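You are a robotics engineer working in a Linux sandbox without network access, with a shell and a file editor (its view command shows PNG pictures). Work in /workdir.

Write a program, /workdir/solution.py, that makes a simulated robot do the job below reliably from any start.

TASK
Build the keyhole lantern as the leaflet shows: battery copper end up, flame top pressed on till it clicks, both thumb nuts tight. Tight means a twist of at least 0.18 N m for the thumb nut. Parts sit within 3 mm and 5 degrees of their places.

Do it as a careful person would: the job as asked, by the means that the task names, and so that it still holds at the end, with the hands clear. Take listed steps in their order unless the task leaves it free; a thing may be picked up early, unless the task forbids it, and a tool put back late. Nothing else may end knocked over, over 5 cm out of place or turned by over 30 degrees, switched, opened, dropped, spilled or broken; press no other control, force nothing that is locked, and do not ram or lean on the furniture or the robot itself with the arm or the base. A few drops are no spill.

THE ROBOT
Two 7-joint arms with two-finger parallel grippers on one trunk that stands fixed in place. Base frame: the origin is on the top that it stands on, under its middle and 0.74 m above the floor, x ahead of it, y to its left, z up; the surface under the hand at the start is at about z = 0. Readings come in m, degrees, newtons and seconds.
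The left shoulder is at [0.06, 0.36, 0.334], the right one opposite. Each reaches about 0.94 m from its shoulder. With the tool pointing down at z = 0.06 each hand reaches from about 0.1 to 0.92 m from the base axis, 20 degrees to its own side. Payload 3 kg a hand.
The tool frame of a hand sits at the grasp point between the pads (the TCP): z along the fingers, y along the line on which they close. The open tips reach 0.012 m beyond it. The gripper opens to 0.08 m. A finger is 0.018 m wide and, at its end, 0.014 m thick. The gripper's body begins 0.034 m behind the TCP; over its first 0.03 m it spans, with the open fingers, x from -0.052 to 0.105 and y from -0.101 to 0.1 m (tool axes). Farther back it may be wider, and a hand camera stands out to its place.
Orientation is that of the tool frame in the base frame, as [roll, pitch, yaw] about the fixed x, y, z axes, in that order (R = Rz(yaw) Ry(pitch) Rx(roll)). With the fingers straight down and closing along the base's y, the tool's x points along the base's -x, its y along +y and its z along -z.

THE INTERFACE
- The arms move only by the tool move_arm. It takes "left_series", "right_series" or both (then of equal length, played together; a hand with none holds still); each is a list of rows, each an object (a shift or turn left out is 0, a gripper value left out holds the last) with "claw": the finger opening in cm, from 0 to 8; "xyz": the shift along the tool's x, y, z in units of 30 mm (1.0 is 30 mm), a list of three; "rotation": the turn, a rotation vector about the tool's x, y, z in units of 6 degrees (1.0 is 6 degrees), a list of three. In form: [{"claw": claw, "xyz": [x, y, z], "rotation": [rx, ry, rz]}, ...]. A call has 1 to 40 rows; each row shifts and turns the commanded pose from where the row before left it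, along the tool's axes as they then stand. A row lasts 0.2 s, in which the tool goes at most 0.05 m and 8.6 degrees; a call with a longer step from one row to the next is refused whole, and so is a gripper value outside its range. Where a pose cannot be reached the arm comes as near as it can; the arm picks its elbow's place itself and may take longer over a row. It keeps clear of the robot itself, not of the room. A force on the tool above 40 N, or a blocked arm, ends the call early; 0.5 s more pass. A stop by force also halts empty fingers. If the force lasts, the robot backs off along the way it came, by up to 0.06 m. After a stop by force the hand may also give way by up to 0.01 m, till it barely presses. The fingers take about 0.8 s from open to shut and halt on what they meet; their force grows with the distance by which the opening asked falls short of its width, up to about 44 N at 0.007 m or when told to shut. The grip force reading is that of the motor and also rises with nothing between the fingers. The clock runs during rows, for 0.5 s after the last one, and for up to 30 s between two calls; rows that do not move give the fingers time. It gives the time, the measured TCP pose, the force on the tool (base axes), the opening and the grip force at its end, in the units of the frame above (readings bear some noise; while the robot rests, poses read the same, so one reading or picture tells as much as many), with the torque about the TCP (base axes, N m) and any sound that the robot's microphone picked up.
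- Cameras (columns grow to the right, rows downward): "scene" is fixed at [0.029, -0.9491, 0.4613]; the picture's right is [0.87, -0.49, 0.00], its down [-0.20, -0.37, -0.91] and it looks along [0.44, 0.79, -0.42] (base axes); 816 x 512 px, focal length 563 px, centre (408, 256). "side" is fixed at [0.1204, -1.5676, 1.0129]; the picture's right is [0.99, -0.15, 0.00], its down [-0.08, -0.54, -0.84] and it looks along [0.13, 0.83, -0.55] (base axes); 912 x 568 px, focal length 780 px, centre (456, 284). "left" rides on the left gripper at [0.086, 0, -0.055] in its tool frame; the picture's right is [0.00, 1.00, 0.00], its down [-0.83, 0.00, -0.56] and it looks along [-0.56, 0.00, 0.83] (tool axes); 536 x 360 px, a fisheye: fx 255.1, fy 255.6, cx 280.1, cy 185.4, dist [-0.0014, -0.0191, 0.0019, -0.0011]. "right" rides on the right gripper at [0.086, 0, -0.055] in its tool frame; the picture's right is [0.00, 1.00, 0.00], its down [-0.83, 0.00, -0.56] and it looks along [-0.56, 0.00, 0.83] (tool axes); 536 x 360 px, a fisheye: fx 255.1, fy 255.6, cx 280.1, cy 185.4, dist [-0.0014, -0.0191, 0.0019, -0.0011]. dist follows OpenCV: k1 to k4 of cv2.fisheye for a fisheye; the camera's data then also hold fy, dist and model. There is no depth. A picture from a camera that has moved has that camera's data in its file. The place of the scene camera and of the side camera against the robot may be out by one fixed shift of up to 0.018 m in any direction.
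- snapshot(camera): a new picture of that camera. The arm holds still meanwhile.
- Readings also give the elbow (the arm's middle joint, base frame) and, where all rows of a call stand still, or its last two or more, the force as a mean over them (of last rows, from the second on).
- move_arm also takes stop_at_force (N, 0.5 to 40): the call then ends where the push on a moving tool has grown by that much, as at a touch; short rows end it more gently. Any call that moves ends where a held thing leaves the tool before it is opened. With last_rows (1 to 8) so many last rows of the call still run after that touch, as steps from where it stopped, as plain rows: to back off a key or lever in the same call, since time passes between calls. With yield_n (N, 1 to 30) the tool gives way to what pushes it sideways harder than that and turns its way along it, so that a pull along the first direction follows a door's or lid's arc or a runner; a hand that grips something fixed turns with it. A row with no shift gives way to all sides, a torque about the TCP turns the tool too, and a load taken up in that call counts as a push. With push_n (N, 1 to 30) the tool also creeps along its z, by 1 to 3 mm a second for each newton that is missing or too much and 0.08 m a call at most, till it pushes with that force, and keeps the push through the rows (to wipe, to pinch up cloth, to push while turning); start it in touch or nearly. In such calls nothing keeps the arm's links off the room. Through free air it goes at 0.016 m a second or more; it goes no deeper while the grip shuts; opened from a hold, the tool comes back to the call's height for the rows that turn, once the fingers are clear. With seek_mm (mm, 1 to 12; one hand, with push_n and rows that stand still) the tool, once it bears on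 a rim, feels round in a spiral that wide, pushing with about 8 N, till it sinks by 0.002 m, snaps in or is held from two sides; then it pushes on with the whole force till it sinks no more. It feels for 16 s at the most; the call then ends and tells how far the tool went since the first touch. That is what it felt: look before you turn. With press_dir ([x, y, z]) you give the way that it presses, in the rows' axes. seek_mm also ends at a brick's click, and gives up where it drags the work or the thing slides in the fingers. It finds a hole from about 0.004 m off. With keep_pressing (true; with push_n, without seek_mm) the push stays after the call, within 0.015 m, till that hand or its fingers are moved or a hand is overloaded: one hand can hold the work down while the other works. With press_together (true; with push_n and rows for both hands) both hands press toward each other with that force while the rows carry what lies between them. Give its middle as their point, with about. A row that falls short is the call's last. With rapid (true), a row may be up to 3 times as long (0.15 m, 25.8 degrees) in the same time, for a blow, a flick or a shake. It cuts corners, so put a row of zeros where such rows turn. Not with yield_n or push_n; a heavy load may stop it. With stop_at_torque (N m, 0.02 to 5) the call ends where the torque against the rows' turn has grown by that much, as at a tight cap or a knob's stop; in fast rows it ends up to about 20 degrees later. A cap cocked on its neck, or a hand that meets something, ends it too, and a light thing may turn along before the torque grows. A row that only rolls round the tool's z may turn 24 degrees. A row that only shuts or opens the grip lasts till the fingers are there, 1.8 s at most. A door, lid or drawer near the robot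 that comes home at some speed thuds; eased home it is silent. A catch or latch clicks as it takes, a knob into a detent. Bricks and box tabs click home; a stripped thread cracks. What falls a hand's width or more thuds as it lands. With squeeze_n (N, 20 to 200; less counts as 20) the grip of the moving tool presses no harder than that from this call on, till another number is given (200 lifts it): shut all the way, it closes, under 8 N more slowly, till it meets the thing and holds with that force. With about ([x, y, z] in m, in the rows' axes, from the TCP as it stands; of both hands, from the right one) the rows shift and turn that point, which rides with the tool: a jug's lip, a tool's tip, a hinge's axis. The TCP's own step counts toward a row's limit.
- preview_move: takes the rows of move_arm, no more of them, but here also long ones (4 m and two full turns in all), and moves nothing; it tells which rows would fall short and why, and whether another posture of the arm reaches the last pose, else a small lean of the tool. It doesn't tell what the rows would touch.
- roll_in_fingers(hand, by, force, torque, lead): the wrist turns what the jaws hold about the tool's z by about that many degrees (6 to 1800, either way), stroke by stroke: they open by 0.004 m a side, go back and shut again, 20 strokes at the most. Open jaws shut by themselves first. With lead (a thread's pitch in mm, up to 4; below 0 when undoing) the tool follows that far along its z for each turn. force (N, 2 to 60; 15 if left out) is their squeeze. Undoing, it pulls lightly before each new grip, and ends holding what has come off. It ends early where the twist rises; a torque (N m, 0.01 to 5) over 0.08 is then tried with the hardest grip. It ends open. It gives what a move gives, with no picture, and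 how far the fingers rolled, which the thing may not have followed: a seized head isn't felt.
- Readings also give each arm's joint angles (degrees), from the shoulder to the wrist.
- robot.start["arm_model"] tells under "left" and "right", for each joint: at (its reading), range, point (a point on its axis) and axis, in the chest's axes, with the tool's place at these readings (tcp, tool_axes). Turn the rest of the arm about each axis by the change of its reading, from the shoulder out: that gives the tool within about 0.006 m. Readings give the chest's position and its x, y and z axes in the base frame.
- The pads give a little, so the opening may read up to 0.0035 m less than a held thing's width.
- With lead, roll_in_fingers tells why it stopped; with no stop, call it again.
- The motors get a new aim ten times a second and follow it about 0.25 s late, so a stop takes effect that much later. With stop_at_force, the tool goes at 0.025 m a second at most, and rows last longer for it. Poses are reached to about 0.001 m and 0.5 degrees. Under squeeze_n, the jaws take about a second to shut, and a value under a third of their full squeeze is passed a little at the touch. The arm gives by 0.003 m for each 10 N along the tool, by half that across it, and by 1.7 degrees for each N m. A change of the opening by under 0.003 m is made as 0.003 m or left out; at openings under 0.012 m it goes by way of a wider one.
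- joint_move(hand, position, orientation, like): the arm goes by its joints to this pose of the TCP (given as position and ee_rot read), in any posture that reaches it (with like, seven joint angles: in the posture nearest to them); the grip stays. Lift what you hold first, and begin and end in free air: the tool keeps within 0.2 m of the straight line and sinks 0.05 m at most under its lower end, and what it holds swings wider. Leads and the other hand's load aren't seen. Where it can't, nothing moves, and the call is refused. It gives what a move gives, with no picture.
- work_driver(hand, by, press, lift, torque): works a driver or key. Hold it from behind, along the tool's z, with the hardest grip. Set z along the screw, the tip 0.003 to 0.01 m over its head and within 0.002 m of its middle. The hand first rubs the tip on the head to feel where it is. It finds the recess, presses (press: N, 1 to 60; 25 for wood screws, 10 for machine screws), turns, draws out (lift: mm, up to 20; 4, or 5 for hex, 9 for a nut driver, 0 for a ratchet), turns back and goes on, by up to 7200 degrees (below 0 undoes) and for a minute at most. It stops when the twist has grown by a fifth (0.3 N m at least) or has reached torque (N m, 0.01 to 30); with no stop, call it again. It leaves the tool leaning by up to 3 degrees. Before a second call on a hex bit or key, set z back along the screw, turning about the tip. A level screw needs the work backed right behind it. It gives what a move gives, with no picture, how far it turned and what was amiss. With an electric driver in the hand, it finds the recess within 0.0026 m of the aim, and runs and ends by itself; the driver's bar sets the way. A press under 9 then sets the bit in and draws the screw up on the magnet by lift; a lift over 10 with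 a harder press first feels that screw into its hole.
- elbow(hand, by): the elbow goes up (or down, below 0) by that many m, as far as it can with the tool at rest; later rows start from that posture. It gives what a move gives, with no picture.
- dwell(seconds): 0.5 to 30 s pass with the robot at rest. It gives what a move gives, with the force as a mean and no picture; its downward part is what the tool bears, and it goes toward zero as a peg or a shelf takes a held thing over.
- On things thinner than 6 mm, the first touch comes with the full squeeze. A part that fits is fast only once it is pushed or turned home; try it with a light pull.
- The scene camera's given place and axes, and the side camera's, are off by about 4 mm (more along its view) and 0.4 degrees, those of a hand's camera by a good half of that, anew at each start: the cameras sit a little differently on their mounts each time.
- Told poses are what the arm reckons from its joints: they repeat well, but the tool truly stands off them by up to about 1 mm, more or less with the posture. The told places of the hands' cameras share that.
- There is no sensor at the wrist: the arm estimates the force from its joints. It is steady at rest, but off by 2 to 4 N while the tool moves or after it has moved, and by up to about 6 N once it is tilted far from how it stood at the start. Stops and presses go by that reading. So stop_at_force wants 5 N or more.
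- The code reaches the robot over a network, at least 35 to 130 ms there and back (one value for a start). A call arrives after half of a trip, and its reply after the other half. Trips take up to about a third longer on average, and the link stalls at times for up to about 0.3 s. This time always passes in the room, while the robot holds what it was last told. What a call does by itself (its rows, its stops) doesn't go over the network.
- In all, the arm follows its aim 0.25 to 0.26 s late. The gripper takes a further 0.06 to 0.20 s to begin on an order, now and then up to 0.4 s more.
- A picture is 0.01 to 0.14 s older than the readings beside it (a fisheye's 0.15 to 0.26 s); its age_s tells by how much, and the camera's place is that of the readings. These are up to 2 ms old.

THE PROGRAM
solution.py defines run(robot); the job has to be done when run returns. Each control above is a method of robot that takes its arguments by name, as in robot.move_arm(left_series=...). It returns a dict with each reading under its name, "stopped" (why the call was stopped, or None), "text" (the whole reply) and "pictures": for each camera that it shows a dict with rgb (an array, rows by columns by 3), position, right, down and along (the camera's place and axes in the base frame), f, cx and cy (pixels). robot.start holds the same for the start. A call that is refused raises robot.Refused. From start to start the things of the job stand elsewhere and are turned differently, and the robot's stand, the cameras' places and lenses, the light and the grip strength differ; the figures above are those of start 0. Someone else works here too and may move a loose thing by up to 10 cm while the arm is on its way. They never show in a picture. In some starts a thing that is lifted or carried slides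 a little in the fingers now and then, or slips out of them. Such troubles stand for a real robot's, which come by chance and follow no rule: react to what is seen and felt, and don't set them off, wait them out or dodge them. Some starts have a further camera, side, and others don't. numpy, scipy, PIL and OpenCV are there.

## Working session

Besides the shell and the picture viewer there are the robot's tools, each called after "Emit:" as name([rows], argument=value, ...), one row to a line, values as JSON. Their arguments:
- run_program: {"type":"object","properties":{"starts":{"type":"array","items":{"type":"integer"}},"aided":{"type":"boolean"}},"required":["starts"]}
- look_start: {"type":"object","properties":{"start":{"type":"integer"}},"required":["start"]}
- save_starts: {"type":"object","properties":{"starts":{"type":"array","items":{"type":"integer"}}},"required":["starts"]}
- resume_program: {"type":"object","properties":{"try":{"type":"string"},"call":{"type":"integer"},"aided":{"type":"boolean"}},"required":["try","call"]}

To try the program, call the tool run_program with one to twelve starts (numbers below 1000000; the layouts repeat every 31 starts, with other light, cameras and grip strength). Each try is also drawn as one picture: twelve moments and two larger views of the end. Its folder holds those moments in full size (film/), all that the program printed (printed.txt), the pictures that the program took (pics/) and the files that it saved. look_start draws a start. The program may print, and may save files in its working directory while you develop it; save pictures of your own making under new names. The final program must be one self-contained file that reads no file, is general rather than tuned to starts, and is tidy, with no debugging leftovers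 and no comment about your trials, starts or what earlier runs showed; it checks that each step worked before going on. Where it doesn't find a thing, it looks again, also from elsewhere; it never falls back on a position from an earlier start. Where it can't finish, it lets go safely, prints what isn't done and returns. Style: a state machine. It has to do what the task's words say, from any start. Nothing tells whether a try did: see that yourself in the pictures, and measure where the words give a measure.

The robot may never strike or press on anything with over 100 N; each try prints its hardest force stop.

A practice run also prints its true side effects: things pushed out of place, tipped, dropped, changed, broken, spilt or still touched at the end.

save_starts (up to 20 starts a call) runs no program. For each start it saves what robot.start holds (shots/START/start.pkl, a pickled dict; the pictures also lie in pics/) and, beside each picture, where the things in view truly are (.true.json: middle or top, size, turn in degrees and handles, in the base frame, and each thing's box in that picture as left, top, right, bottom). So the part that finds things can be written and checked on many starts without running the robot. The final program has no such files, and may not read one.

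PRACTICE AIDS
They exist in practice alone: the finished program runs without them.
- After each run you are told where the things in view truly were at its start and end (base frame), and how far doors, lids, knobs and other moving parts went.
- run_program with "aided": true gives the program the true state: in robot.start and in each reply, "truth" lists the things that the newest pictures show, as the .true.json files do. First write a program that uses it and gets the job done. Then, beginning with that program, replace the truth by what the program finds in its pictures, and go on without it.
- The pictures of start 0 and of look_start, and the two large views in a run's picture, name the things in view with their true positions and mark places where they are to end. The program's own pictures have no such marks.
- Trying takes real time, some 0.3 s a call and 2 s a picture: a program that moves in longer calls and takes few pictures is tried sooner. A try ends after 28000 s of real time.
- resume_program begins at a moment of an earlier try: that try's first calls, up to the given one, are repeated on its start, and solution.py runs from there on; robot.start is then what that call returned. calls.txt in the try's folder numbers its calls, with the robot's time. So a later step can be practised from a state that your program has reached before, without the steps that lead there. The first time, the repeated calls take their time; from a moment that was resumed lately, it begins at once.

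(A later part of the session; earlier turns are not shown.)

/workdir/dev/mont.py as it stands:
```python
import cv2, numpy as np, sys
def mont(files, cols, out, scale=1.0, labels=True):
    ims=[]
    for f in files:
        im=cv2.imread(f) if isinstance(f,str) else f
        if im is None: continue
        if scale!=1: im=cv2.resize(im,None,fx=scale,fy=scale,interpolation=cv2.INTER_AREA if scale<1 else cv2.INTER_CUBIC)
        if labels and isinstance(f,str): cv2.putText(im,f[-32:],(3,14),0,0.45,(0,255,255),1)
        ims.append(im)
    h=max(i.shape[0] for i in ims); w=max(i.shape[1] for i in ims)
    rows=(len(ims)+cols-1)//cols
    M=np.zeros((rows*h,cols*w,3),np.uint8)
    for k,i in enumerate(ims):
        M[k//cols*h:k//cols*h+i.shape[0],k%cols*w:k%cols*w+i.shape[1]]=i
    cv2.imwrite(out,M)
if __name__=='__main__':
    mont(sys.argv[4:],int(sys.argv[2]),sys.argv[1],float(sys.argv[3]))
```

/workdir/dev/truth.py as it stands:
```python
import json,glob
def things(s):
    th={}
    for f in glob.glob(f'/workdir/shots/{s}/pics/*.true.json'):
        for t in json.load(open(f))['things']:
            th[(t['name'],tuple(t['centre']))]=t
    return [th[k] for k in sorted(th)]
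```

```bash
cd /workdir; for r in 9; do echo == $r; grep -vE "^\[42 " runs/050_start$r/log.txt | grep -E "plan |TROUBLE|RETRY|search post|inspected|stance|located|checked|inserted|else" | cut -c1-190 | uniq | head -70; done
```

```text
== 9
[50 99s]    located [-0.19 -0.15  0.13 -0.   -0.    0.57] 0.59 TRUE-est [ 0.7  0.1 -0. ] yaw -0.7 tilt 0 z [0.012, 0.156]
[54 103s]    located [-0.28  0.12 -0.04 -0.   -0.01  0.31] 0.6 TRUE-est [ 0.5 -0.2  0. ] yaw -1.0 tilt 0 z [0.012, 0.156]
[60 108s] TROUBLE DROPPED ON PURPOSE
[96 153s] search post 0.51 (511.4,529.0,11.8) yaw -93.9 lean 0.0
[96 153s] search post 0.4 None
[96 153s] search post 0.41 (394.7,477.4,37.2) yaw -59.2 lean 90.0
[96 153s] search post 0.7 (422.7,474.5,23.8) yaw -5.2 lean 35.1
[96 153s] search post 0.4 None
[96 153s] search post 0.58 (415.5,474.3,7.5) yaw -6.7 lean 44.5
[103 193s]    stance 2 16 (421.9,475.3,23.2) yaw -93.4 lean 34.9
[103 193s]    inspected 0.41 (421.9,475.3,23.2) yaw -93.4 lean 34.9 TRUE-est [ 1.9  0.7 -1.3] yaw -0.6 tilt 35 z [0.015, 0.147]
[109 201s]    inspected 0.07 (415.8,474.5,7.5) yaw -6.8 lean 44.6 TRUE-est [-1.4  1.6 22.2] yaw -87.2 tilt 35 z [0.015, 0.147]
[115 206s]    inspected 0.07 (398.1,475.5,32.4) yaw -9.5 lean 67.3 TRUE-est [ 0.5  2.9 20.8] yaw -84.5 tilt 35 z [0.015, 0.147]
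[121 212s]    inspected 0.1 (536.6,465.7,105.5) yaw -7.7 lean 119.9 TRUE-est [-9.3  4.2 11.5] yaw -86.3 tilt 35 z [0.015, 0.147]
[127 217s]    inspected 0.14 (467.7,474.4,30.6) yaw -5.2 lean 29.0 TRUE-est [16.5 -0.6 -8.7] yaw -88.8 tilt 10 z [0.012, 0.158]
[128 219s] plan post 1 left (495.5,471.8,128.7) yaw -97.7 lean 144.5 4.4
[134 244s]    located [ 1.04  0.64 -0.17 -4.02  0.12  0.15] 0.59 TRUE-est [0.5 1.1 0.2] yaw -0.7 tilt 39 z [0.015, 0.143]
[135 245s] TROUBLE stopped in row 1 (left hand): the force on the tool passed its limit at 51 N (the readings are from after the stop); the commanded pose is now the measured one
[174 296s] search post 0.43 (506.1,468.9,12.2) yaw -90.4 lean 6.0
[174 296s] plan post 1 left (507.8,470.5,136.4) yaw 177.5 lean 164.9 4.2
[183 338s]    located [-0.65 -2.   -1.27 -0.91  0.38 -0.32] 0.6 TRUE-est [1.7 0.2 0.6] yaw -1.0 tilt 37 z [0.015, 0.144]
[187 342s]    located [-0.32 -0.53  0.69 -0.28  0.2  -0.49] 0.63 TRUE-est [ 1.4  0.1 -0. ] yaw -0.5 tilt 37 z [0.015, 0.144]
[205 367s]    inserted 0 0.3 0.0 [ 0.36  0.05 -0.41 -0.02 -0.13 -0.17] TRUE-est [0.8 1.  0.1] yaw -0.6 tilt 0 z [0.008, 0.152]
[209 371s]    checked [-0.01  0.09  0.    0.03  0.02  0.03] 0.76 TRUE-est [0.5 0.9 0.5] yaw -0.4 tilt 0 z [0.008, 0.152]
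[210 373s] plan handle right (496.3,159.7,49.0) yaw -94.2 lean 164.1 10.5
[220 401s]    located [ 1.22 -0.21 -0.26  0.    0.01  0.17] 0.69 TRUE-est [ 0.4 -0.9  0.3] yaw -180.0 tilt 0 z [0.0, 0.054]
[224 406s]    located [0.11 0.07 0.04 0.   0.01 0.05] 0.7 TRUE-est [ 0.5 -1.   0.3] yaw -180.1 tilt 0 z [0.0, 0.054]
[239 426s]    inserted 0 -1.3 0.0 [-0.31  0.05  1.23 -0.1   0.04  0.  ] TRUE-est [-0.2 -0.1  1.3] yaw -180.0 tilt 1 z [0.0, 0.054]
[243 430s]    located [ 0.05 -0.69 -0.82  0.    0.    0.04] 0.84 TRUE-est [-0.2 -0.3  0.8] yaw -180.0 tilt 0 z [0.0, 0.054]
[244 432s] plan post 2 left (431.5,534.6,141.5) yaw -95.5 lean 180.0 0.6
[252 450s]    located [-0.12 -0.02  0.3  -0.01 -0.    0.54] 0.74 TRUE-est [0.5 0.3 0.1] yaw 1.0 tilt 0 z [0.012, 0.156]
[256 454s]    located [ 0.05  0.01  0.21 -0.03  0.    0.43] 0.76 TRUE-est [ 0.5  0.4 -0.1] yaw 0.5 tilt 0 z [0.012, 0.156]
[262 460s] TROUBLE DROPPED ON PURPOSE
[298 506s] search post 0.4 None
[298 506s] search post 0.57 (405.6,546.6,37.6) yaw 92.7 lean 90.0
[305 547s]    inspected 0.49 (405.2,548.3,37.8) yaw 37.5 lean 90.0 TRUE-est [  9.2 -10.2   0.2] yaw -174.5 tilt 90 z [0.026, 0.05]
[306 549s] plan post 2 left (510.6,529.2,141.5) yaw -93.6 lean 180.0 0.6
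[312 562s]    located [ 0.07  0.74  0.38 -0.01 -0.   -0.78] 0.61 TRUE-est [ 0.7  0.9 -0. ] yaw 0.4 tilt 0 z [0.012, 0.156]
[316 566s]    located [-0.1   0.14 -0.1  -0.01 -0.    0.21] 0.6 TRUE-est [0.5 0.8 0.1] yaw 0.2 tilt 0 z [0.012, 0.156]
[322 572s] TROUBLE DROPPED ON PURPOSE
[358 617s] search post 0.4 None
[358 617s] search post 0.52 (450.0,411.9,89.5) yaw -57.2 lean 109.9
[358 617s] search post 0.4 None
[358 617s] search post 0.47 (491.0,471.5,24.8) yaw -10.2 lean 12.4
[358 617s] search post 0.4 None
[358 617s] search post 0.43 (501.5,425.0,49.4) yaw -31.9 lean 97.3
[365 658s]    stance 37 69 (451.0,410.5,89.9) yaw -14.6 lean 109.0
[365 658s]    inspected 0.72 (451.0,410.5,89.9) yaw -14.6 lean 109.0 TRUE-est [ 6.2 12.7 -2.5] yaw -33.4 tilt 67 z [0.021, 0.108]
[371 663s]    stance 4 11 (505.0,425.9,49.8) yaw 39.0 lean 96.3
[371 663s]    stance 11 11 (406.6,548.5,32.4) yaw -34.1 lean 83.7
[371 663s]    inspected 0.45 (406.6,548.5,32.4) yaw -34.1 lean 83.7 TRUE-est [ 9.5 -9.6 -2.3] yaw -105.9 tilt 90 z [0.026, 0.05]
[372 665s] plan post 2 left (518.9,469.4,152.5) yaw 169.9 lean 175.0 0.7
[378 676s]    located [ 1.37 -0.74  0.35 -0.79  2.37  1.13] 0.28 TRUE-est [10.3 -0.8 -8.5] yaw -84.9 tilt 12 z [0.013, 0.159]
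[382 681s]    located [-1.02 -0.01 -2.77 -0.03  1.9   2.24] 0.28 TRUE-est [ 9.7 -0.7 -5.5] yaw -87.1 tilt 12 z [0.013, 0.159]
[400 703s]    inserted 0 16.1 0.0 [ -0.62   0.13 -16.14  -0.09  -0.03   0.13] TRUE-est [-6.1  0.4 -2.2] yaw -90.2 tilt 1 z [0.022, 0.166]
[400 703s] RETRY post
[407 710s]    inserted 1 16.2 0.0 [ -0.84  -0.01 -16.15   0.     0.09   0.13] TRUE-est [-6.5  1.2 -2. ] yaw -90.2 tilt 2 z [0.022, 0.166]
[407 710s] RETRY post
[414 716s]    inserted 2 16.5 0.0 [ -0.68  -0.3  -16.47   0.07  -0.31  -0.36] TRUE-est [-6.3  0.7 -2.4] yaw -89.7 tilt 2 z [0.022, 0.166]
[414 716s] RETRY post
[421 723s]    inserted 3 16.5 0.0 [ -1.14   0.4  -16.44  -0.18   0.2    0.13] TRUE-est [-6.2  0.9 -2.4] yaw -90.2 tilt 1 z [0.022, 0.166]
[421 723s] RETRY post
[428 730s]    inserted 4 16.0 0.0 [ -1.36  -0.29 -15.94   0.22  -0.09   0.14] TRUE-est [-7.   0.8 -2.1] yaw -90.2 tilt 2 z [0.022, 0.166]
[428 730s] RETRY post
[435 736s]    inserted 5 16.8 0.0 [ -0.22   0.24 -16.84  -0.12  -0.09  -0.37] TRUE-est [-5.8  0.5 -2.5] yaw -89.7 tilt 2 z [0.022, 0.166]
[435 736s] RETRY post
[442 744s]    inserted 6 4.3 0.0 [-0.41 -0.01 -4.26  0.01  0.48  0.24] TRUE-est [-2.6  0.7 -3.8] yaw -90.2 tilt 2 z [0.008, 0.153]
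[446 748s]    checked [ 0.11 -0.26 -0.    0.01  0.02  0.  ] 0.61 TRUE-est [0.3 1.1 0.5] yaw -90.3 tilt 0 z [0.008, 0.152]
[447 750s] plan post left (498.7,523.0,55.9) yaw -134.9 lean 123.4 18.5
[453 775s]    located [-1.28 -0.31 -0.49 -0.46 -1.58 -0.07] 0.58 TRUE-est [ 8.2 15.5  0.1] yaw -24.1 tilt 66 z [0.021, 0.11]
```

```bash
cd /workdir && cat src/30_vision.py | sed -n 1,293p
```

```text
# ---------------------------------------------------------------- pictures

BORDER = 4          # pixels at a picture's rim that are not used
LENS_CIRCLE = 1.04  # how far from its middle a fisheye's picture is lit, in focal lengths

# Each colour as log(red / green), log(blue / green) and log(green), against the bench top: means, then spreads.
COLOURS = {
    'amber': ((0.58, -0.65, -0.2), (0.2, 0.45, 0.7)),
    'black': ((0.04, -0.03, -1.15), (0.12, 0.11, 0.5)),
    'brass': ((0.35, -0.76, -0.1), (0.105, 0.36, 0.85)),
    'copper': ((0.49, -0.42, -0.35), (0.14, 0.25, 0.8)),
    'dark wood': ((0.47, -0.25, -0.85), (0.09, 0.1, 0.6)),
    'grey wood': ((0.28, -0.15, -0.2), (0.05, 0.07, 0.55)),
    'pale wood': ((0.28, -0.24, 0.1), (0.055, 0.1, 0.6)),
    'red': ((0.71, 0.0, -0.3), (0.15, 0.08, 0.5)),
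    'red wood': ((0.41, -0.11, -0.2), (0.08, 0.07, 0.5)),
    'steel': ((0.12, 0.1, 0.3), (0.05, 0.075, 0.7)),
    'tan wood': ((0.37, -0.25, 0.0), (0.07, 0.085, 0.55)),
    'wax': ((0.16, -0.05, 0.25), (0.055, 0.075, 0.65)),
}


def tint(rgb):
    red, green, blue = np.moveaxis(np.log(np.maximum(rgb, 0) + 4), -1, 0)
    return np.stack([red - green, blue - green, green], axis=-1)


def likeness(tints, colour):
    mean, deviation = np.array(COLOURS[colour], np.float32)
    return 1 / (1 + (np.square((tints - mean) / deviation).sum(axis=-1) / 6) ** 3)


def told_pose(picture):
    axes = np.array([picture['right'], picture['down'], picture['along']], float).T
    return pose(picture['position'], Rotation.from_matrix(axes).as_matrix())


class Camera:
    """What is learnt of a camera: where it truly sits against its told place, and how it shows the bench top."""

    def __init__(self):
        self.mount = np.eye(4)
        self.bench_tint = np.zeros(3, np.float32)

    def align(self, views):
        """Finds the mount from where the pictures show the fingers."""
        found = []
        for offset in itertools.product((-2, 0, 2), (-2, 0, 2), (-4, 0, 4)):
            self.mount = np.eye(4)
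            unknown = Unknown(self, 'mount', MOUNTING)
            unknown.move(np.array([*offset, 0, 0, 0]) * MM)
            fit([], views, [], [unknown], (6, 3, 2), fingers=True)
            found.append((sum(edge_support(view.hand, [view], []) for view in views), self.mount))
        self.mount = max(found, key=lambda pair: pair[0])[1]

    def balance(self, views):
        spots = np.array(list(itertools.product(np.arange(0.1, 0.5, 0.01), np.arange(-0.5, 0.5, 0.01), [0.0])))
        tints = np.vstack([tint(view.sample(view.rgb, view.project(spots[view.sees(spots, [])]))) for view in views])
        self.bench_tint = np.median(tints[tints[:, 0] < np.percentile(tints[:, 0], 50)], axis=0)


class View:
    """One picture, with what is needed to find edges and colours in it."""

    def __init__(self, picture, camera, tool, opening):
        self.told = told_pose(picture)
        self.camera = camera
        self.tool = tool
        self.hand = Thing(jaws_shape(round(opening, 4)), tool)
        self.drift = np.eye(4)
        self.focal = np.array([picture['f'], picture.get('fy', picture['f'])])
        self.centre = np.array([picture['cx'], picture['cy']])
        self.lens = np.array(picture['dist']) if picture.get('model') == 'fisheye' else None
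        self.rgb = np.asarray(picture['rgb'], np.float32)
        mixing = np.array([[0.35, 0.45, 0.2], [0.8, -0.8, 0.0], [0.25, 0.25, -0.5]], np.float32)
        self.smooth = cv2.GaussianBlur(self.rgb @ mixing.T, (0, 0), 0.7)
        self.slopes = [cv2.Scharr(self.smooth, -1, dx, 1 - dx, scale=1 / 32) for dx in (1, 0)]
        self.light = cv2.GaussianBlur(self.smooth[..., 0], (0, 0), 2.0)
        self.grain = float(np.median(np.linalg.norm(self.slopes[0], axis=2)[self.light > 15]))

    @property
    def pose(self):
        return self.told @ self.camera.mount @ self.drift

    def project(self, points):
        local = transform(inverse(self.pose), points)
        if self.lens is None:
            return local[..., :2] / np.maximum(local[..., 2:], 1e-6) * self.focal + self.centre
        radius = np.hypot(local[..., 0], local[..., 1]) + 1e-12
        angle = np.arctan2(radius, local[..., 2])
        bent = angle * np.polyval([*self.lens[::-1], 1.0], np.minimum(angle, 1.5) ** 2)
        return local[..., :2] * (bent / radius)[..., None] * self.focal + self.centre

    def inside(self, pixels):
        height, width = self.light.shape
        within = np.all((pixels > BORDER) & (pixels < [width - BORDER, height - BORDER]), axis=-1)
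        if self.lens is not None:
            within &= np.linalg.norm((pixels - self.centre) / self.focal, axis=-1) < LENS_CIRCLE
        return within

    def sees(self, points, things, own=None):
        """Which of the points lie in the picture and are hidden neither by the things nor by the hand."""
        eye = self.pose[:3, 3]
        seen = self.inside(self.project(points))
        for thing in [*things, self.hand]:
            if seen.any():
                grown = -0.25 * MM if thing is own else 1.0 * MM if thing is self.hand else 0.0
                seen[seen] = ~thing.hides(eye, points[seen], grown)
        return seen

    @staticmethod
    def sample(image, pixels, how=cv2.INTER_LINEAR):
        flat = pixels.reshape(-1, 2).astype(np.float32)
        padded = np.pad(flat, ((0, -len(flat) % 512), (0, 0))).reshape(-1, 512, 2)
        values = cv2.remap(image, padded, None, how, borderMode=cv2.BORDER_REPLICATE)
        return values.reshape(-1, *image.shape[2:])[:len(flat)].reshape(*pixels.shape[:-1], *image.shape[2:])

    def contrast(self, pixels, normals):
        """How strong an edge runs through the pixels, square to the normals."""
        across, down = (self.sample(slope, pixels, cv2.INTER_CUBIC) for slope in self.slopes)
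        step = np.linalg.norm(across * normals[..., :1] + down * normals[..., 1:], axis=-1)
        slant = np.linalg.norm(down * normals[..., :1] - across * normals[..., 1:], axis=-1)
        return np.sqrt(np.maximum(step ** 2 - slant ** 2, 0))

    def tints(self, pixels):
        return tint(self.sample(self.rgb, pixels)) - self.camera.bench_tint

    def plain(self, pixels):
        """The contrast at which an edge just stands out from the grain."""
        return 1.5 * self.grain + 0.015 * self.sample(self.light, pixels)


# ---------------------------------------------------------------- fitting shapes to edges

class Trace:
    """The edges of one thing in one view, each with the picture's edges that lie near it."""

    def __init__(self, thing, view, scene, reach):
        self.thing, self.view = thing, view
        eye = view.pose[:3, 3]
        outline = thing.shape.outline(transform(inverse(thing.pose), eye))
        points = transform(thing.pose, outline[:, :3])
        tangents = outline[:, 3:] @ thing.pose[:3, :3].T
        others = [other for other in scene if other is not thing]
        self.shown = view.sees(points, [thing, *others], own=thing)
        self.shown &= np.abs((unit(points - eye) * tangents).sum(axis=1)) < 0.975
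        self.local = outline[self.shown, :3]
        if not len(self):
            return
        self.pixels = view.project(points[self.shown])
        along = unit(view.project(points[self.shown] + MM * tangents[self.shown]) - self.pixels)
        self.normals = along[:, ::-1] * [1, -1]
        steps = np.arange(-reach - 1, reach + 1.1, 0.5)
        line = self.pixels[:, None] + steps[None, :, None] * self.normals[:, None]
        profile = np.mean([view.contrast(line + side * along[:, None], self.normals[:, None])
                           for side in (-1, 0, 1)], axis=0) / view.plain(self.pixels)[:, None]
        before, peak, after = profile[:, :-2], profile[:, 1:-1], profile[:, 2:]
        bend = np.minimum(before - 2 * peak + after, -1e-6)
        self.places = steps[1:-1] + np.clip(0.25 * (before - after) / bend, -0.25, 0.25)
        self.strengths = np.where((peak >= before) & (peak > after) & (peak > 0.7), peak, 0)

    def __len__(self):
        return len(self.local)

    def misses(self, width):
        """Each point's distance in pixels from its likeliest edge, and the trust that edge earns."""
        points = transform(self.thing.pose, self.local)
        moved = ((self.view.project(points) - self.pixels) * self.normals).sum(axis=1)
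        apart = self.places - moved[:, None]
        best = np.argmax(self.strengths ** 0.7 * np.exp(-0.5 * (apart / width) ** 2), axis=1)
        rows = np.arange(len(best))
        strength = self.strengths[rows, best] ** 2
        return apart[rows, best], strength / (strength + 2.0)

    def leverage(self, frame):
        """Pixels that each point moves across its edge for a twist of the thing in the given frame."""
        points = transform(self.thing.pose, self.local)
        here = self.view.project(points)
        slope = np.stack([((self.view.project(points + 1e-5 * axis) - here) * self.normals).sum(axis=1) / 1e-5
                          for axis in frame[:3, :3].T], axis=1)
        return np.hstack([slope, np.cross(transform(inverse(frame), points), slope)])


def spread(millimetres, degrees):
    """How far a pose may be off: along and about its three axes."""
    return np.concatenate([np.ones(3) * millimetres * MM, np.radians(np.ones(3) * degrees)])


MOUNTING = spread((1.2, 1.2, 2.4), 0.25)


@dataclass
class Unknown:
    """A pose to be fitted: an attribute of its owner, free by `spread` in the axes of `frame`."""
    owner: object
    attribute: str
    spread: np.ndarray
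    frame: np.ndarray = field(default_factory=lambda: np.eye(4))

    def __post_init__(self):
        self.start = getattr(self.owner, self.attribute).copy()
        self.twist = np.zeros(6)

    def move(self, step):
        self.twist = self.twist + step
        setattr(self.owner, self.attribute, nudged(self.start @ self.frame, self.twist) @ inverse(self.frame))

    def leverage(self, trace):
        if self.owner is trace.thing:
            return trace.leverage(trace.thing.pose @ self.frame)
        if self.owner is trace.view or self.owner is trace.view.camera:
            return -trace.leverage(trace.view.pose)
        return np.zeros((len(trace), 6))


def fit(things, views, scene, unknowns, reaches, fingers=False):
    """Moves the unknowns till the edges of the things, and of the fingers if asked, lie on the pictures' edges."""
    stiffness = np.concatenate([unknown.spread for unknown in unknowns]) ** -2
    for reach in reaches:
        traces = [trace for view in views for thing in [*things, *[view.hand] * fingers]
                  if len(trace := Trace(thing, view, scene, reach))]
        if not traces:
            return
        levers = np.vstack([np.hstack([unknown.leverage(trace) for unknown in unknowns]) for trace in traces])
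        for width in reach * np.array([0.8, 0.6, 0.45, 0.4]):
            misses, trust = np.hstack([trace.misses(width) for trace in traces])
            weights = trust / (1 + (misses / (0.6 * width)) ** 2) ** 2
            twists = np.concatenate([unknown.twist for unknown in unknowns])
            step = np.linalg.solve(levers.T @ (levers * weights[:, None]) + np.diag(stiffness),
                                   levers.T @ (weights * misses) - stiffness * twists)
            for unknown, part in zip(unknowns, step.reshape(-1, 6)):
                unknown.move(part)


def edge_support(thing, views, scene):
    """The share of the thing's edges in view that the pictures bear out; less where little of it is in view."""
    traces = [trace for view in views if len(trace := Trace(thing, view, scene, 2))]
    if not traces:
        return 0.0
    misses, trust = np.hstack([trace.misses(1.0) for trace in traces])
    enough = min(0.15 * len(views), 0.8) * len(thing.shape.edges)
    return float(np.sum(trust * np.exp(-0.5 * (misses / 0.8) ** 2)) / max(len(trust), enough))


def grip_support(part, view, scene):
    """Like edge_support, with each edge counting by how far it would move if the part slid between the pads."""
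    trace = Trace(part, view, scene, 2)
    if not len(trace):
        return 0.0
    misses, trust = trace.misses(1.0)
    weights = np.linalg.norm(trace.leverage(view.tool)[:, [0, 2, 4]] * [1, 1, 20], axis=1)
    return float(np.average(trust * np.exp(-0.5 * misses ** 2), weights=weights))


def seen_grip(shape, grip, view, scene):
    """How a held part lies in the fingers: as it did, unless the view plainly shows it slid down or swivelled."""
    frame = pad_frame(view.tool)
    hold = inverse(frame) @ view.tool @ grip
    sliding = [(0, spread((0.1, 0.03, 2), 0.03), 0.08)]
    swivelling = [(tilt, spread((0.3, 0.03, 2), (0.03, 1, 0.03)), 0.2) for tilt in (0, -3, 3, -6, 6, -10, 10)]
    found = [(grip_support(Thing(shape, view.tool @ grip), view, scene), grip)]
    for down, (tilt, freedom, doubt) in itertools.product(range(-3, 19, 3), sliding + swivelling):
        part = Thing(shape, frame @ shift(z=-down * MM) @ turn('y', tilt) @ hold)
        fit([part], [view], scene, [Unknown(part, 'pose', freedom, inverse(hold))], (5, 3, 2))
        change = np.abs(twist_between(frame, part.pose @ inverse(hold))) / spread((25, 25, 200), 100)
        found.append((grip_support(part, view, scene) - doubt - change.sum(), inverse(view.tool) @ part.pose))
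    dbg('   held', round(found[0][0], 2), *[f'{s:.2f} {tw(inverse(frame) @ view.tool @ g @ inverse(hold))[::2]}' for s, g in sorted(found[1:], key=lambda p: -p[0])[:1]])
    return max(found, key=lambda pair: pair[0])[1]


def creep(shape, grip, views, scene):
    """How a held part has moved in the fingers between two views, which shows more finely than how it lies."""
    grips, freedom = [], spread((0.03, 0.03, 2), (0.03, 1, 0.03))
    for view in views:
        part = Thing(shape, view.tool @ grip)
        fit([part], [view], scene, [Unknown(part, 'pose', freedom, inverse(part.pose) @ pad_frame(view.tool))], (3, 2, 2))
        grips.append(inverse(view.tool) @ part.pose)
    return grips[1] @ inverse(grips[0])


def colour_support(thing, views, scene):
    """How well the pictures show the thing's colours where they should be."""
    local, names = thing.shape.paint
    points, scores = transform(thing.pose, local), []
    seen = [view.sees(points, [thing, *(other for other in scene if other is not thing)], own=thing) for view in views]
    for name in set(names):
        tints = np.vstack([view.tints(view.project(points[shown & (names == name)]))
                           for view, shown in zip(views, seen) if (shown & (names == name)).any()] or [np.zeros((0, 3))])
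        if len(tints):
            scores.append(likeness(tints, name).mean())
    return float(np.mean(scores)) if scores else 0.0
```

```bash
cd /workdir && sed -n 55,66p runs/050_start1/calls.txt | cut -c1-220; ls runs/050_start1 runs/050_start1/film; cat src/40_arms.py | sed -n 95,223p
```

```text
55 107.5 s dwell
56 107.6 s snapshot
57 108.7 s move_arm
58 109.7 s move_arm
59 110.8 s dwell
60 110.9 s snapshot
61 113.1 s move_arm
62 117.2 s joint_move
63 118.4 s move_arm
64 119.8 s move_arm
65 122.2 s joint_move
66 124.5 s joint_move
runs/050_start1:
calls.txt
film
film.png
log.txt
looks.pkl
pics
printed.txt
solution.py
states.pkl

runs/050_start1/film:
00_0s.png
01_25s.png
02_52s.png
03_117s.png
04_148s.png
05_221s.png
06_277s.png
07_343s.png
08_426s.png
09_561s.png
10_690s.png
11_846s.png
def glide(start, end, step=0.03, swing=7.0):
    """Poses on the straight way from start to end, no farther apart than the step and the swing."""
    spin = rotation_vector(inverse(start) @ end)
    count = int(np.ceil(max(distance(start, end) / step, np.degrees(np.linalg.norm(spin)) / swing, 1)))
    return [shift(*share * (end - start)[:3, 3]) @ nudged(start, np.concatenate([np.zeros(3), share * spin]))
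            for share in np.arange(1, count + 1) / count]


class Link:
    """The line to the robot, and its latest readings."""

    def __init__(self, robot):
        self.robot = robot
        self.readings = robot.start
        self.sounds = ''

    def call(self, control, **arguments):
        try:
            reply = getattr(self.robot, control)(**arguments)
        except self.robot.Refused as refusal:
            raise Refusal(f'{control} was refused: {refusal}') from None
        self.readings = {**self.readings, **reply}
        self.sounds += str(reply.get('heard') or '')
        return reply


class Arm:
    """One arm with its hand and camera. Its aim is the pose last commanded, which the rows build on."""

    def __init__(self, link, side):
        self.link, self.side = link, side
        start = link.readings
        chest = pose(start['chest position'], np.array(start['chest axes'], float).T)
        self.chain = Chain(start['arm_model'][side], chest)
        self.camera = Camera()
        self.aim = self.tool
        self.outward = np.sign(self.chain.shoulder[1])
        self.berth = shift(0.15, 0.78 * self.outward, 0.38) @ hand_down(30 * self.outward)
        self.berth_posture = self.chain.postures(self.berth[None])[0][0]
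        self.barred = []
        self.lens_places = []

    def is_barred(self, tool):
        """Whether the pose is much like one that the arm has failed to get to."""
        return any(distance(tool, other) < 0.02 and angle_between(tool, other) < 14 for other in self.barred)

    def reading(self, name):
        return np.array(self.link.readings[f'{self.side}_{name}'], float)

    @property
    def tool(self):
        return pose(self.reading('position'), Rotation.from_euler('xyz', self.reading('ee_rot'), degrees=True).as_matrix())

    @property
    def joints(self):
        return self.reading('joint angles')

    @property
    def opening(self):
        return float(self.reading('width'))

    def rows(self, poses):
        twists = [twist_between(before, after) for before, after in zip([self.aim, *poses], poses)]
        return [{'xyz': (twist[:3] / 0.03).tolist(), 'rotation': (np.degrees(twist[3:]) / 6).tolist()} for twist in twists]

    def play(self, poses, opening=None, **options):
        """Runs through the poses and returns the last reply; a stop ends the run."""
        for first in range(0, len(poses), 40):
            batch = poses[first:first + 40]
            rows = self.rows(batch)
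            if opening is not None:
                rows[0]['claw'] = min(opening, OPEN) * 100
            reply = self.link.call('move_arm', **{f'{self.side}_series': rows}, **options)
            self.aim = batch[-1]
            if reply['stopped'] or distance(self.aim, self.tool) > 4 * MM or angle_between(self.aim, self.tool) > 2:
                self.aim = self.tool
                break
        return reply

    def way(self, targets):
        return [between for pair in zip([self.aim, *targets], targets) for between in glide(*pair)]

    def move(self, *targets, **options):
        """Goes straight from pose to pose, and must not be stopped."""
        if stopped := self.play(self.way(targets), **options)['stopped']:
            raise Trouble(stopped)

    def feel(self, target, force=10, pace=5 * MM):
        """Feels its way straight to the target, and tells whether it met something."""
        reply = self.play(glide(self.aim, target, pace), stop_at_force=force)
        if 'leant' in reply['text']:
            self.barred.append(target)
            raise Trouble(f'the {self.side} arm touched something')
        return bool(reply['stopped'])

    def can_play(self, targets):
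        """Whether the robot says that it can go straight from pose to pose."""
        poses = self.way(targets)
        sparse = poses[::-1][::int(np.ceil(len(poses) / 40))][::-1]
        return 'fall short' not in self.link.call('preview_move', **{f'{self.side}_series': self.rows(sparse)})['text']

    def swing(self, target, like):
        """Goes to the pose by the joints, in the posture nearest to the given one."""
        reply = self.link.call('joint_move', hand=self.side, position=target[:3, 3].tolist(), like=like.tolist(),
                               orientation=Rotation.from_matrix(target[:3, :3]).as_euler('xyz', degrees=True).tolist())
        self.aim = target if distance(target, self.tool) < 4 * MM else self.tool
        if reply['stopped']:
            raise Trouble(reply['stopped'])

    def grip(self, opening, **options):
        return self.play([self.aim], opening, **options)

    def roll(self, degrees, opening, **options):
        """Sets the fingers, and then turns the hand about them."""
        angles = np.linspace(0, degrees, 2 + int(abs(degrees) / 21))
        if stopped := self.play([self.aim @ turn('z', angle) for angle in angles], opening, **options)['stopped']:
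            raise Trouble(stopped)

    def wrench(self, degrees, force, torque, pitch):
        """Turns what lies between the fingers, and tells whether it stood fast against the torque."""
        reply = self.link.call('roll_in_fingers', hand=self.side, by=degrees, force=force, torque=torque, lead=pitch)
        self.aim = self.tool
        return 'torque asked' in (reply['stopped'] or '')

    def look(self):
        self.link.call('dwell', seconds=0.5)
        picture = self.link.call('snapshot', camera=self.side)['pictures'][self.side]
        self.lens_places.append(inverse(self.tool) @ told_pose(picture))
        return View(picture, self.camera, told_pose(picture) @ inverse(mean_pose(self.lens_places)), self.opening)
```

```bash
cd /workdir && cat dev/lib.py | head -40; cat dev/t_chain.py | head -40; cat dev/dbg.py | head -70
```

```text
import glob, json, re, sys, os, time
_src=''.join(open(f).read() for f in sorted(glob.glob('/workdir/src/*.py')))
open('/tmp/_all.py','w').write(_src)
exec(compile(_src,'/tmp/_all.py','exec'))
sys.path.insert(0,'/workdir/dev')
VERBOSE=[True]
def dbg(*a):
    if VERBOSE[0]: print(*a)
from mont import mont
from truth import things as true_things
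_M=pose((0.0856,0,-0.0546),Rotation.from_matrix(np.array([[0,1,0],[-0.8266,0,-0.5628],[-0.5628,0,0.8266]]).T).as_matrix())
def load_pic(path):
    pic=json.load(open(path.replace('.png','.json'))); pic['rgb']=cv2.imread(path)[:,:,::-1].copy(); return pic
def load_view(path,camera,opening=0.08):
    pic=load_pic(path)
    tool=None
    if pic.get('model'):
        axes=np.array([pic['right'],pic['down'],pic['along']]).T
        tool=pose(pic['position'],Rotation.from_matrix(axes).as_matrix())@inverse(_M)
    v=View(pic,camera,tool,opening); v.name=path; return v
def overlay(view,things,scene,zoom=3,crop=None,size=None):
    im=view.rgb[:,:,::-1].astype(np.uint8)
    trs=[t for th in things if len(t:=Trace(th,view,scene,2))]
    x0,y0,x1,y1=0,0,im.shape[1],im.shape[0]
    if crop is not None:
        P=view.project(np.vstack([th.points() for th in things]))
        x0,y0=np.clip(P.min(0)-crop,0,[x1-10,y1-10]).astype(int); x1,y1=np.clip(P.max(0)+crop,[x0+10,y0+10],[x1,y1]).astype(int)
    if size: zoom=size/max(x1-x0,y1-y0)
    im=cv2.resize(im[y0:y1,x0:x1],None,fx=zoom,fy=zoom,interpolation=cv2.INTER_CUBIC)
    for t in trs:
        m,w=t.misses(1.0)
        for p,mm,ww in zip(t.pixels,m,w):
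            q=((p-[x0,y0]+0.5)*zoom-0.5)
            cv2.circle(im,(int(q[0]*16),int(q[1]*16)),16,(255,255,0) if ww>0.3 and abs(mm)<0.8 else (255,0,255),-1,cv2.LINE_AA,4)
    return im
def fit_dims(things,builder,dims,free,views,scene,unknowns,rounds=(4,3,2,2,2),sigma=2.0):
    dims=dict(dims); d0=dict(dims)
    stiff=np.concatenate([u.spread for u in unknowns]+[np.full(len(free),sigma)])**-2.
    for reach in rounds:
        sh=builder(**dims)
"""usage: t_chain.py SEED LAYOUT...  plans the whole job offline; SEED>0 moves every bench part by up to 10 cm first."""
exec(open('/workdir/dev/st.py').read())
import time,sys,glob
def dbg(*a): pass
def first(n):
    for run in sorted(glob.glob(f'/workdir/runs/0*_start{n}'),reverse=True):
        try:
            S=states(run)
            if S[0][2]=='WITHDRAW' and any(s[2]=='CHOOSE' for s in S): return restore(run,None,'CHOOSE')
        except Exception as e: pass
seed=int(sys.argv[1])
for n in map(int,sys.argv[2:]):
    b=first(n)
    if b is None: print(n,'no run'); continue
    W=b.world; out=[]; t0=time.time(); rng=np.random.default_rng(seed*100+n)
    for t in W.loose:
        if lean(t.pose)>150: t.pose=shift(*t.pose[:2,3])
    for step in b.steps:
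        if seed and step.kind not in (POST,PANEL):
            t=next(t for t in W.loose if t.kind is step.kind); tree=b.planner.clutter(t)
            for _ in range(30):
                a=rng.uniform(0,6.28); new=shift(*rng.uniform(0.04,0.1)*np.array([np.cos(a),np.sin(a)]))@t.pose
                if W.inset(new)>0.08 and tree.query(transform(new,t.shape.skin)[:,:2])[0].min()>0.02: t.pose=new; break
        for k in range(7):
            p=b.planner.next_plan(step)
            if p is None or k==6:
                part=[t for t in W.loose if t.kind is step.kind][0]; out.append(f'{step.name}: NONE {show(part.pose)}'); break
            part=p.part
            if p.goal is not step or p.cost>12: out.append(f"{part.kind.name[:8]}{'*' if p.goal is not step else ''} {p.arm.side[0]} {p.pick.cost:.0f}/{p.cost:.0f}")
            if p.goal is step: break
            pl=placing(b.planner.rooms(W)[b.arms.index(p.arm)],p); part.pose=pl.tool@p.grip
        part.pose=W.seat(step); W.loose.remove(part); W.built[step]=part
    print(n,round(time.time()-t0),' | '.join(out),flush=True)


import time as _time
_LOG = {'file': None, 'link': None, 'calls': 0, 't0': _time.time()}
def show(T): return f"({T[0,3]*1000:.1f},{T[1,3]*1000:.1f},{T[2,3]*1000:.1f}) yaw {heading(T[:3,0]):.1f} lean {lean(T):.1f}"
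def tw(T): t = twist_between(np.eye(4), T); return np.round(np.r_[t[:3] * 1000, np.degrees(t[3:])], 2)
np.set_printoptions(suppress=True, linewidth=200)
def dbg(*a):
    if _LOG['file'] is None: _LOG['file'] = open('log.txt', 'w')
    print(f"[{_LOG['calls']} {_LOG['link'].readings['time_s'] if _LOG['link'] else 0:.0f}s]", *a, file=_LOG['file'], flush=True)
_call = Link.call
def _counted(self, control, **kw):
    _LOG['link'] = self
    reply = _call(self, control, **kw); _LOG['calls'] += 1
    if control == 'preview_move' and 'fall short' in reply['text']: dbg('   preview:', reply['text'][:250])
    if reply.get('stopped'): dbg('   stopped:', reply['stopped'][:110])
    extra = [l for l in reply['text'].split('\n') if control != 'snapshot' and not l.startswith(('time_s', 'left_', 'right_', 'chest', 'stop', 'left joints', 'right joints', 'every row'))]
    if extra and control != 'preview_move': dbg('   said:', control, ' | '.join(extra)[:400])
    if reply.get('truth'): _LOG['truth'] = reply['truth']
    return reply
Link.call = _counted

def truth_of(part):
    T = _LOG.get('truth')
    if not T: return ''
    T = T['things'] if isinstance(T, dict) and 'things' in T else T
    try:
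        c = transform(part.pose, part.shape.bounds.centre)
        ts = [t for t in T if part.kind.name.split()[-1] in t['name']]
        t = min(ts, key=lambda t: np.linalg.norm(np.array(t['centre']) - c))
        return f"TRUE-est {np.round((np.array(t['centre']) - c) * 1000, 1)} yaw {t['yaw'] - heading(part.pose[:3, 0]):.1f} tilt {t['tilt']} z {t['foot_top_z']}"
    except Exception as e:
        return f'(no truth {type(e).__name__})'
def probe(b):
    if not _LOG.get('truth'): return ''
    view = b.plan.arm.look()
    return truth_of(Thing(b.plan.part.shape, view.tool @ b.plan.grip, b.plan.part.kind))

Refusal.__init__ = lambda self, text: dbg('   refused', text)
import pickle as _pickle
_DUMP = {'records': [], 'pending': None, 'builder': None}
_init = Builder.__init__
def _remember(self, robot):
    _init(self, robot); _DUMP['builder'] = self
Builder.__init__ = _remember
_look = Arm.look
def _looked(self):
    _flush()
    view = _look(self)
    _DUMP['pending'] = dict(call=_LOG['calls'], side=self.side, tool=view.tool, opening=self.opening, told=view.told, joints=self.joints, truth=_LOG.get('truth'), state=_LOG.get('state'), view=view)
    return view
Arm.look = _looked
def _flush():
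    rec, b = _DUMP['pending'], _DUMP['builder']
    if rec is None: return
    _DUMP['pending'] = None
    view = rec.pop('view')
    rec.update(mount=view.camera.mount, drift=view.drift, tint=view.camera.bench_tint, things=[(id(t), t.kind.name, t.pose.copy()) for t in [b.world.bench, *b.world.things[1:]] if t])
    if b.plan: rec.update(part=(id(b.plan.part), b.plan.part.kind.name, b.plan.part.pose.copy()), grip=b.plan.grip, goal=b.plan.goal.name)
    _DUMP['records'].append(rec)
    _pickle.dump(_DUMP['records'], open('looks.pkl', 'wb'))
_call2 = Link.call
def _flushed(self, control, **kw):
    _flush()
    return _call2(self, control, **kw)
Link.call = _flushed
_dbg = dbg
def dbg(*a):
    if a and isinstance(a[0], str) and a[0] in State.__members__: _LOG['state'] = a[0]
    _dbg(*a)
```

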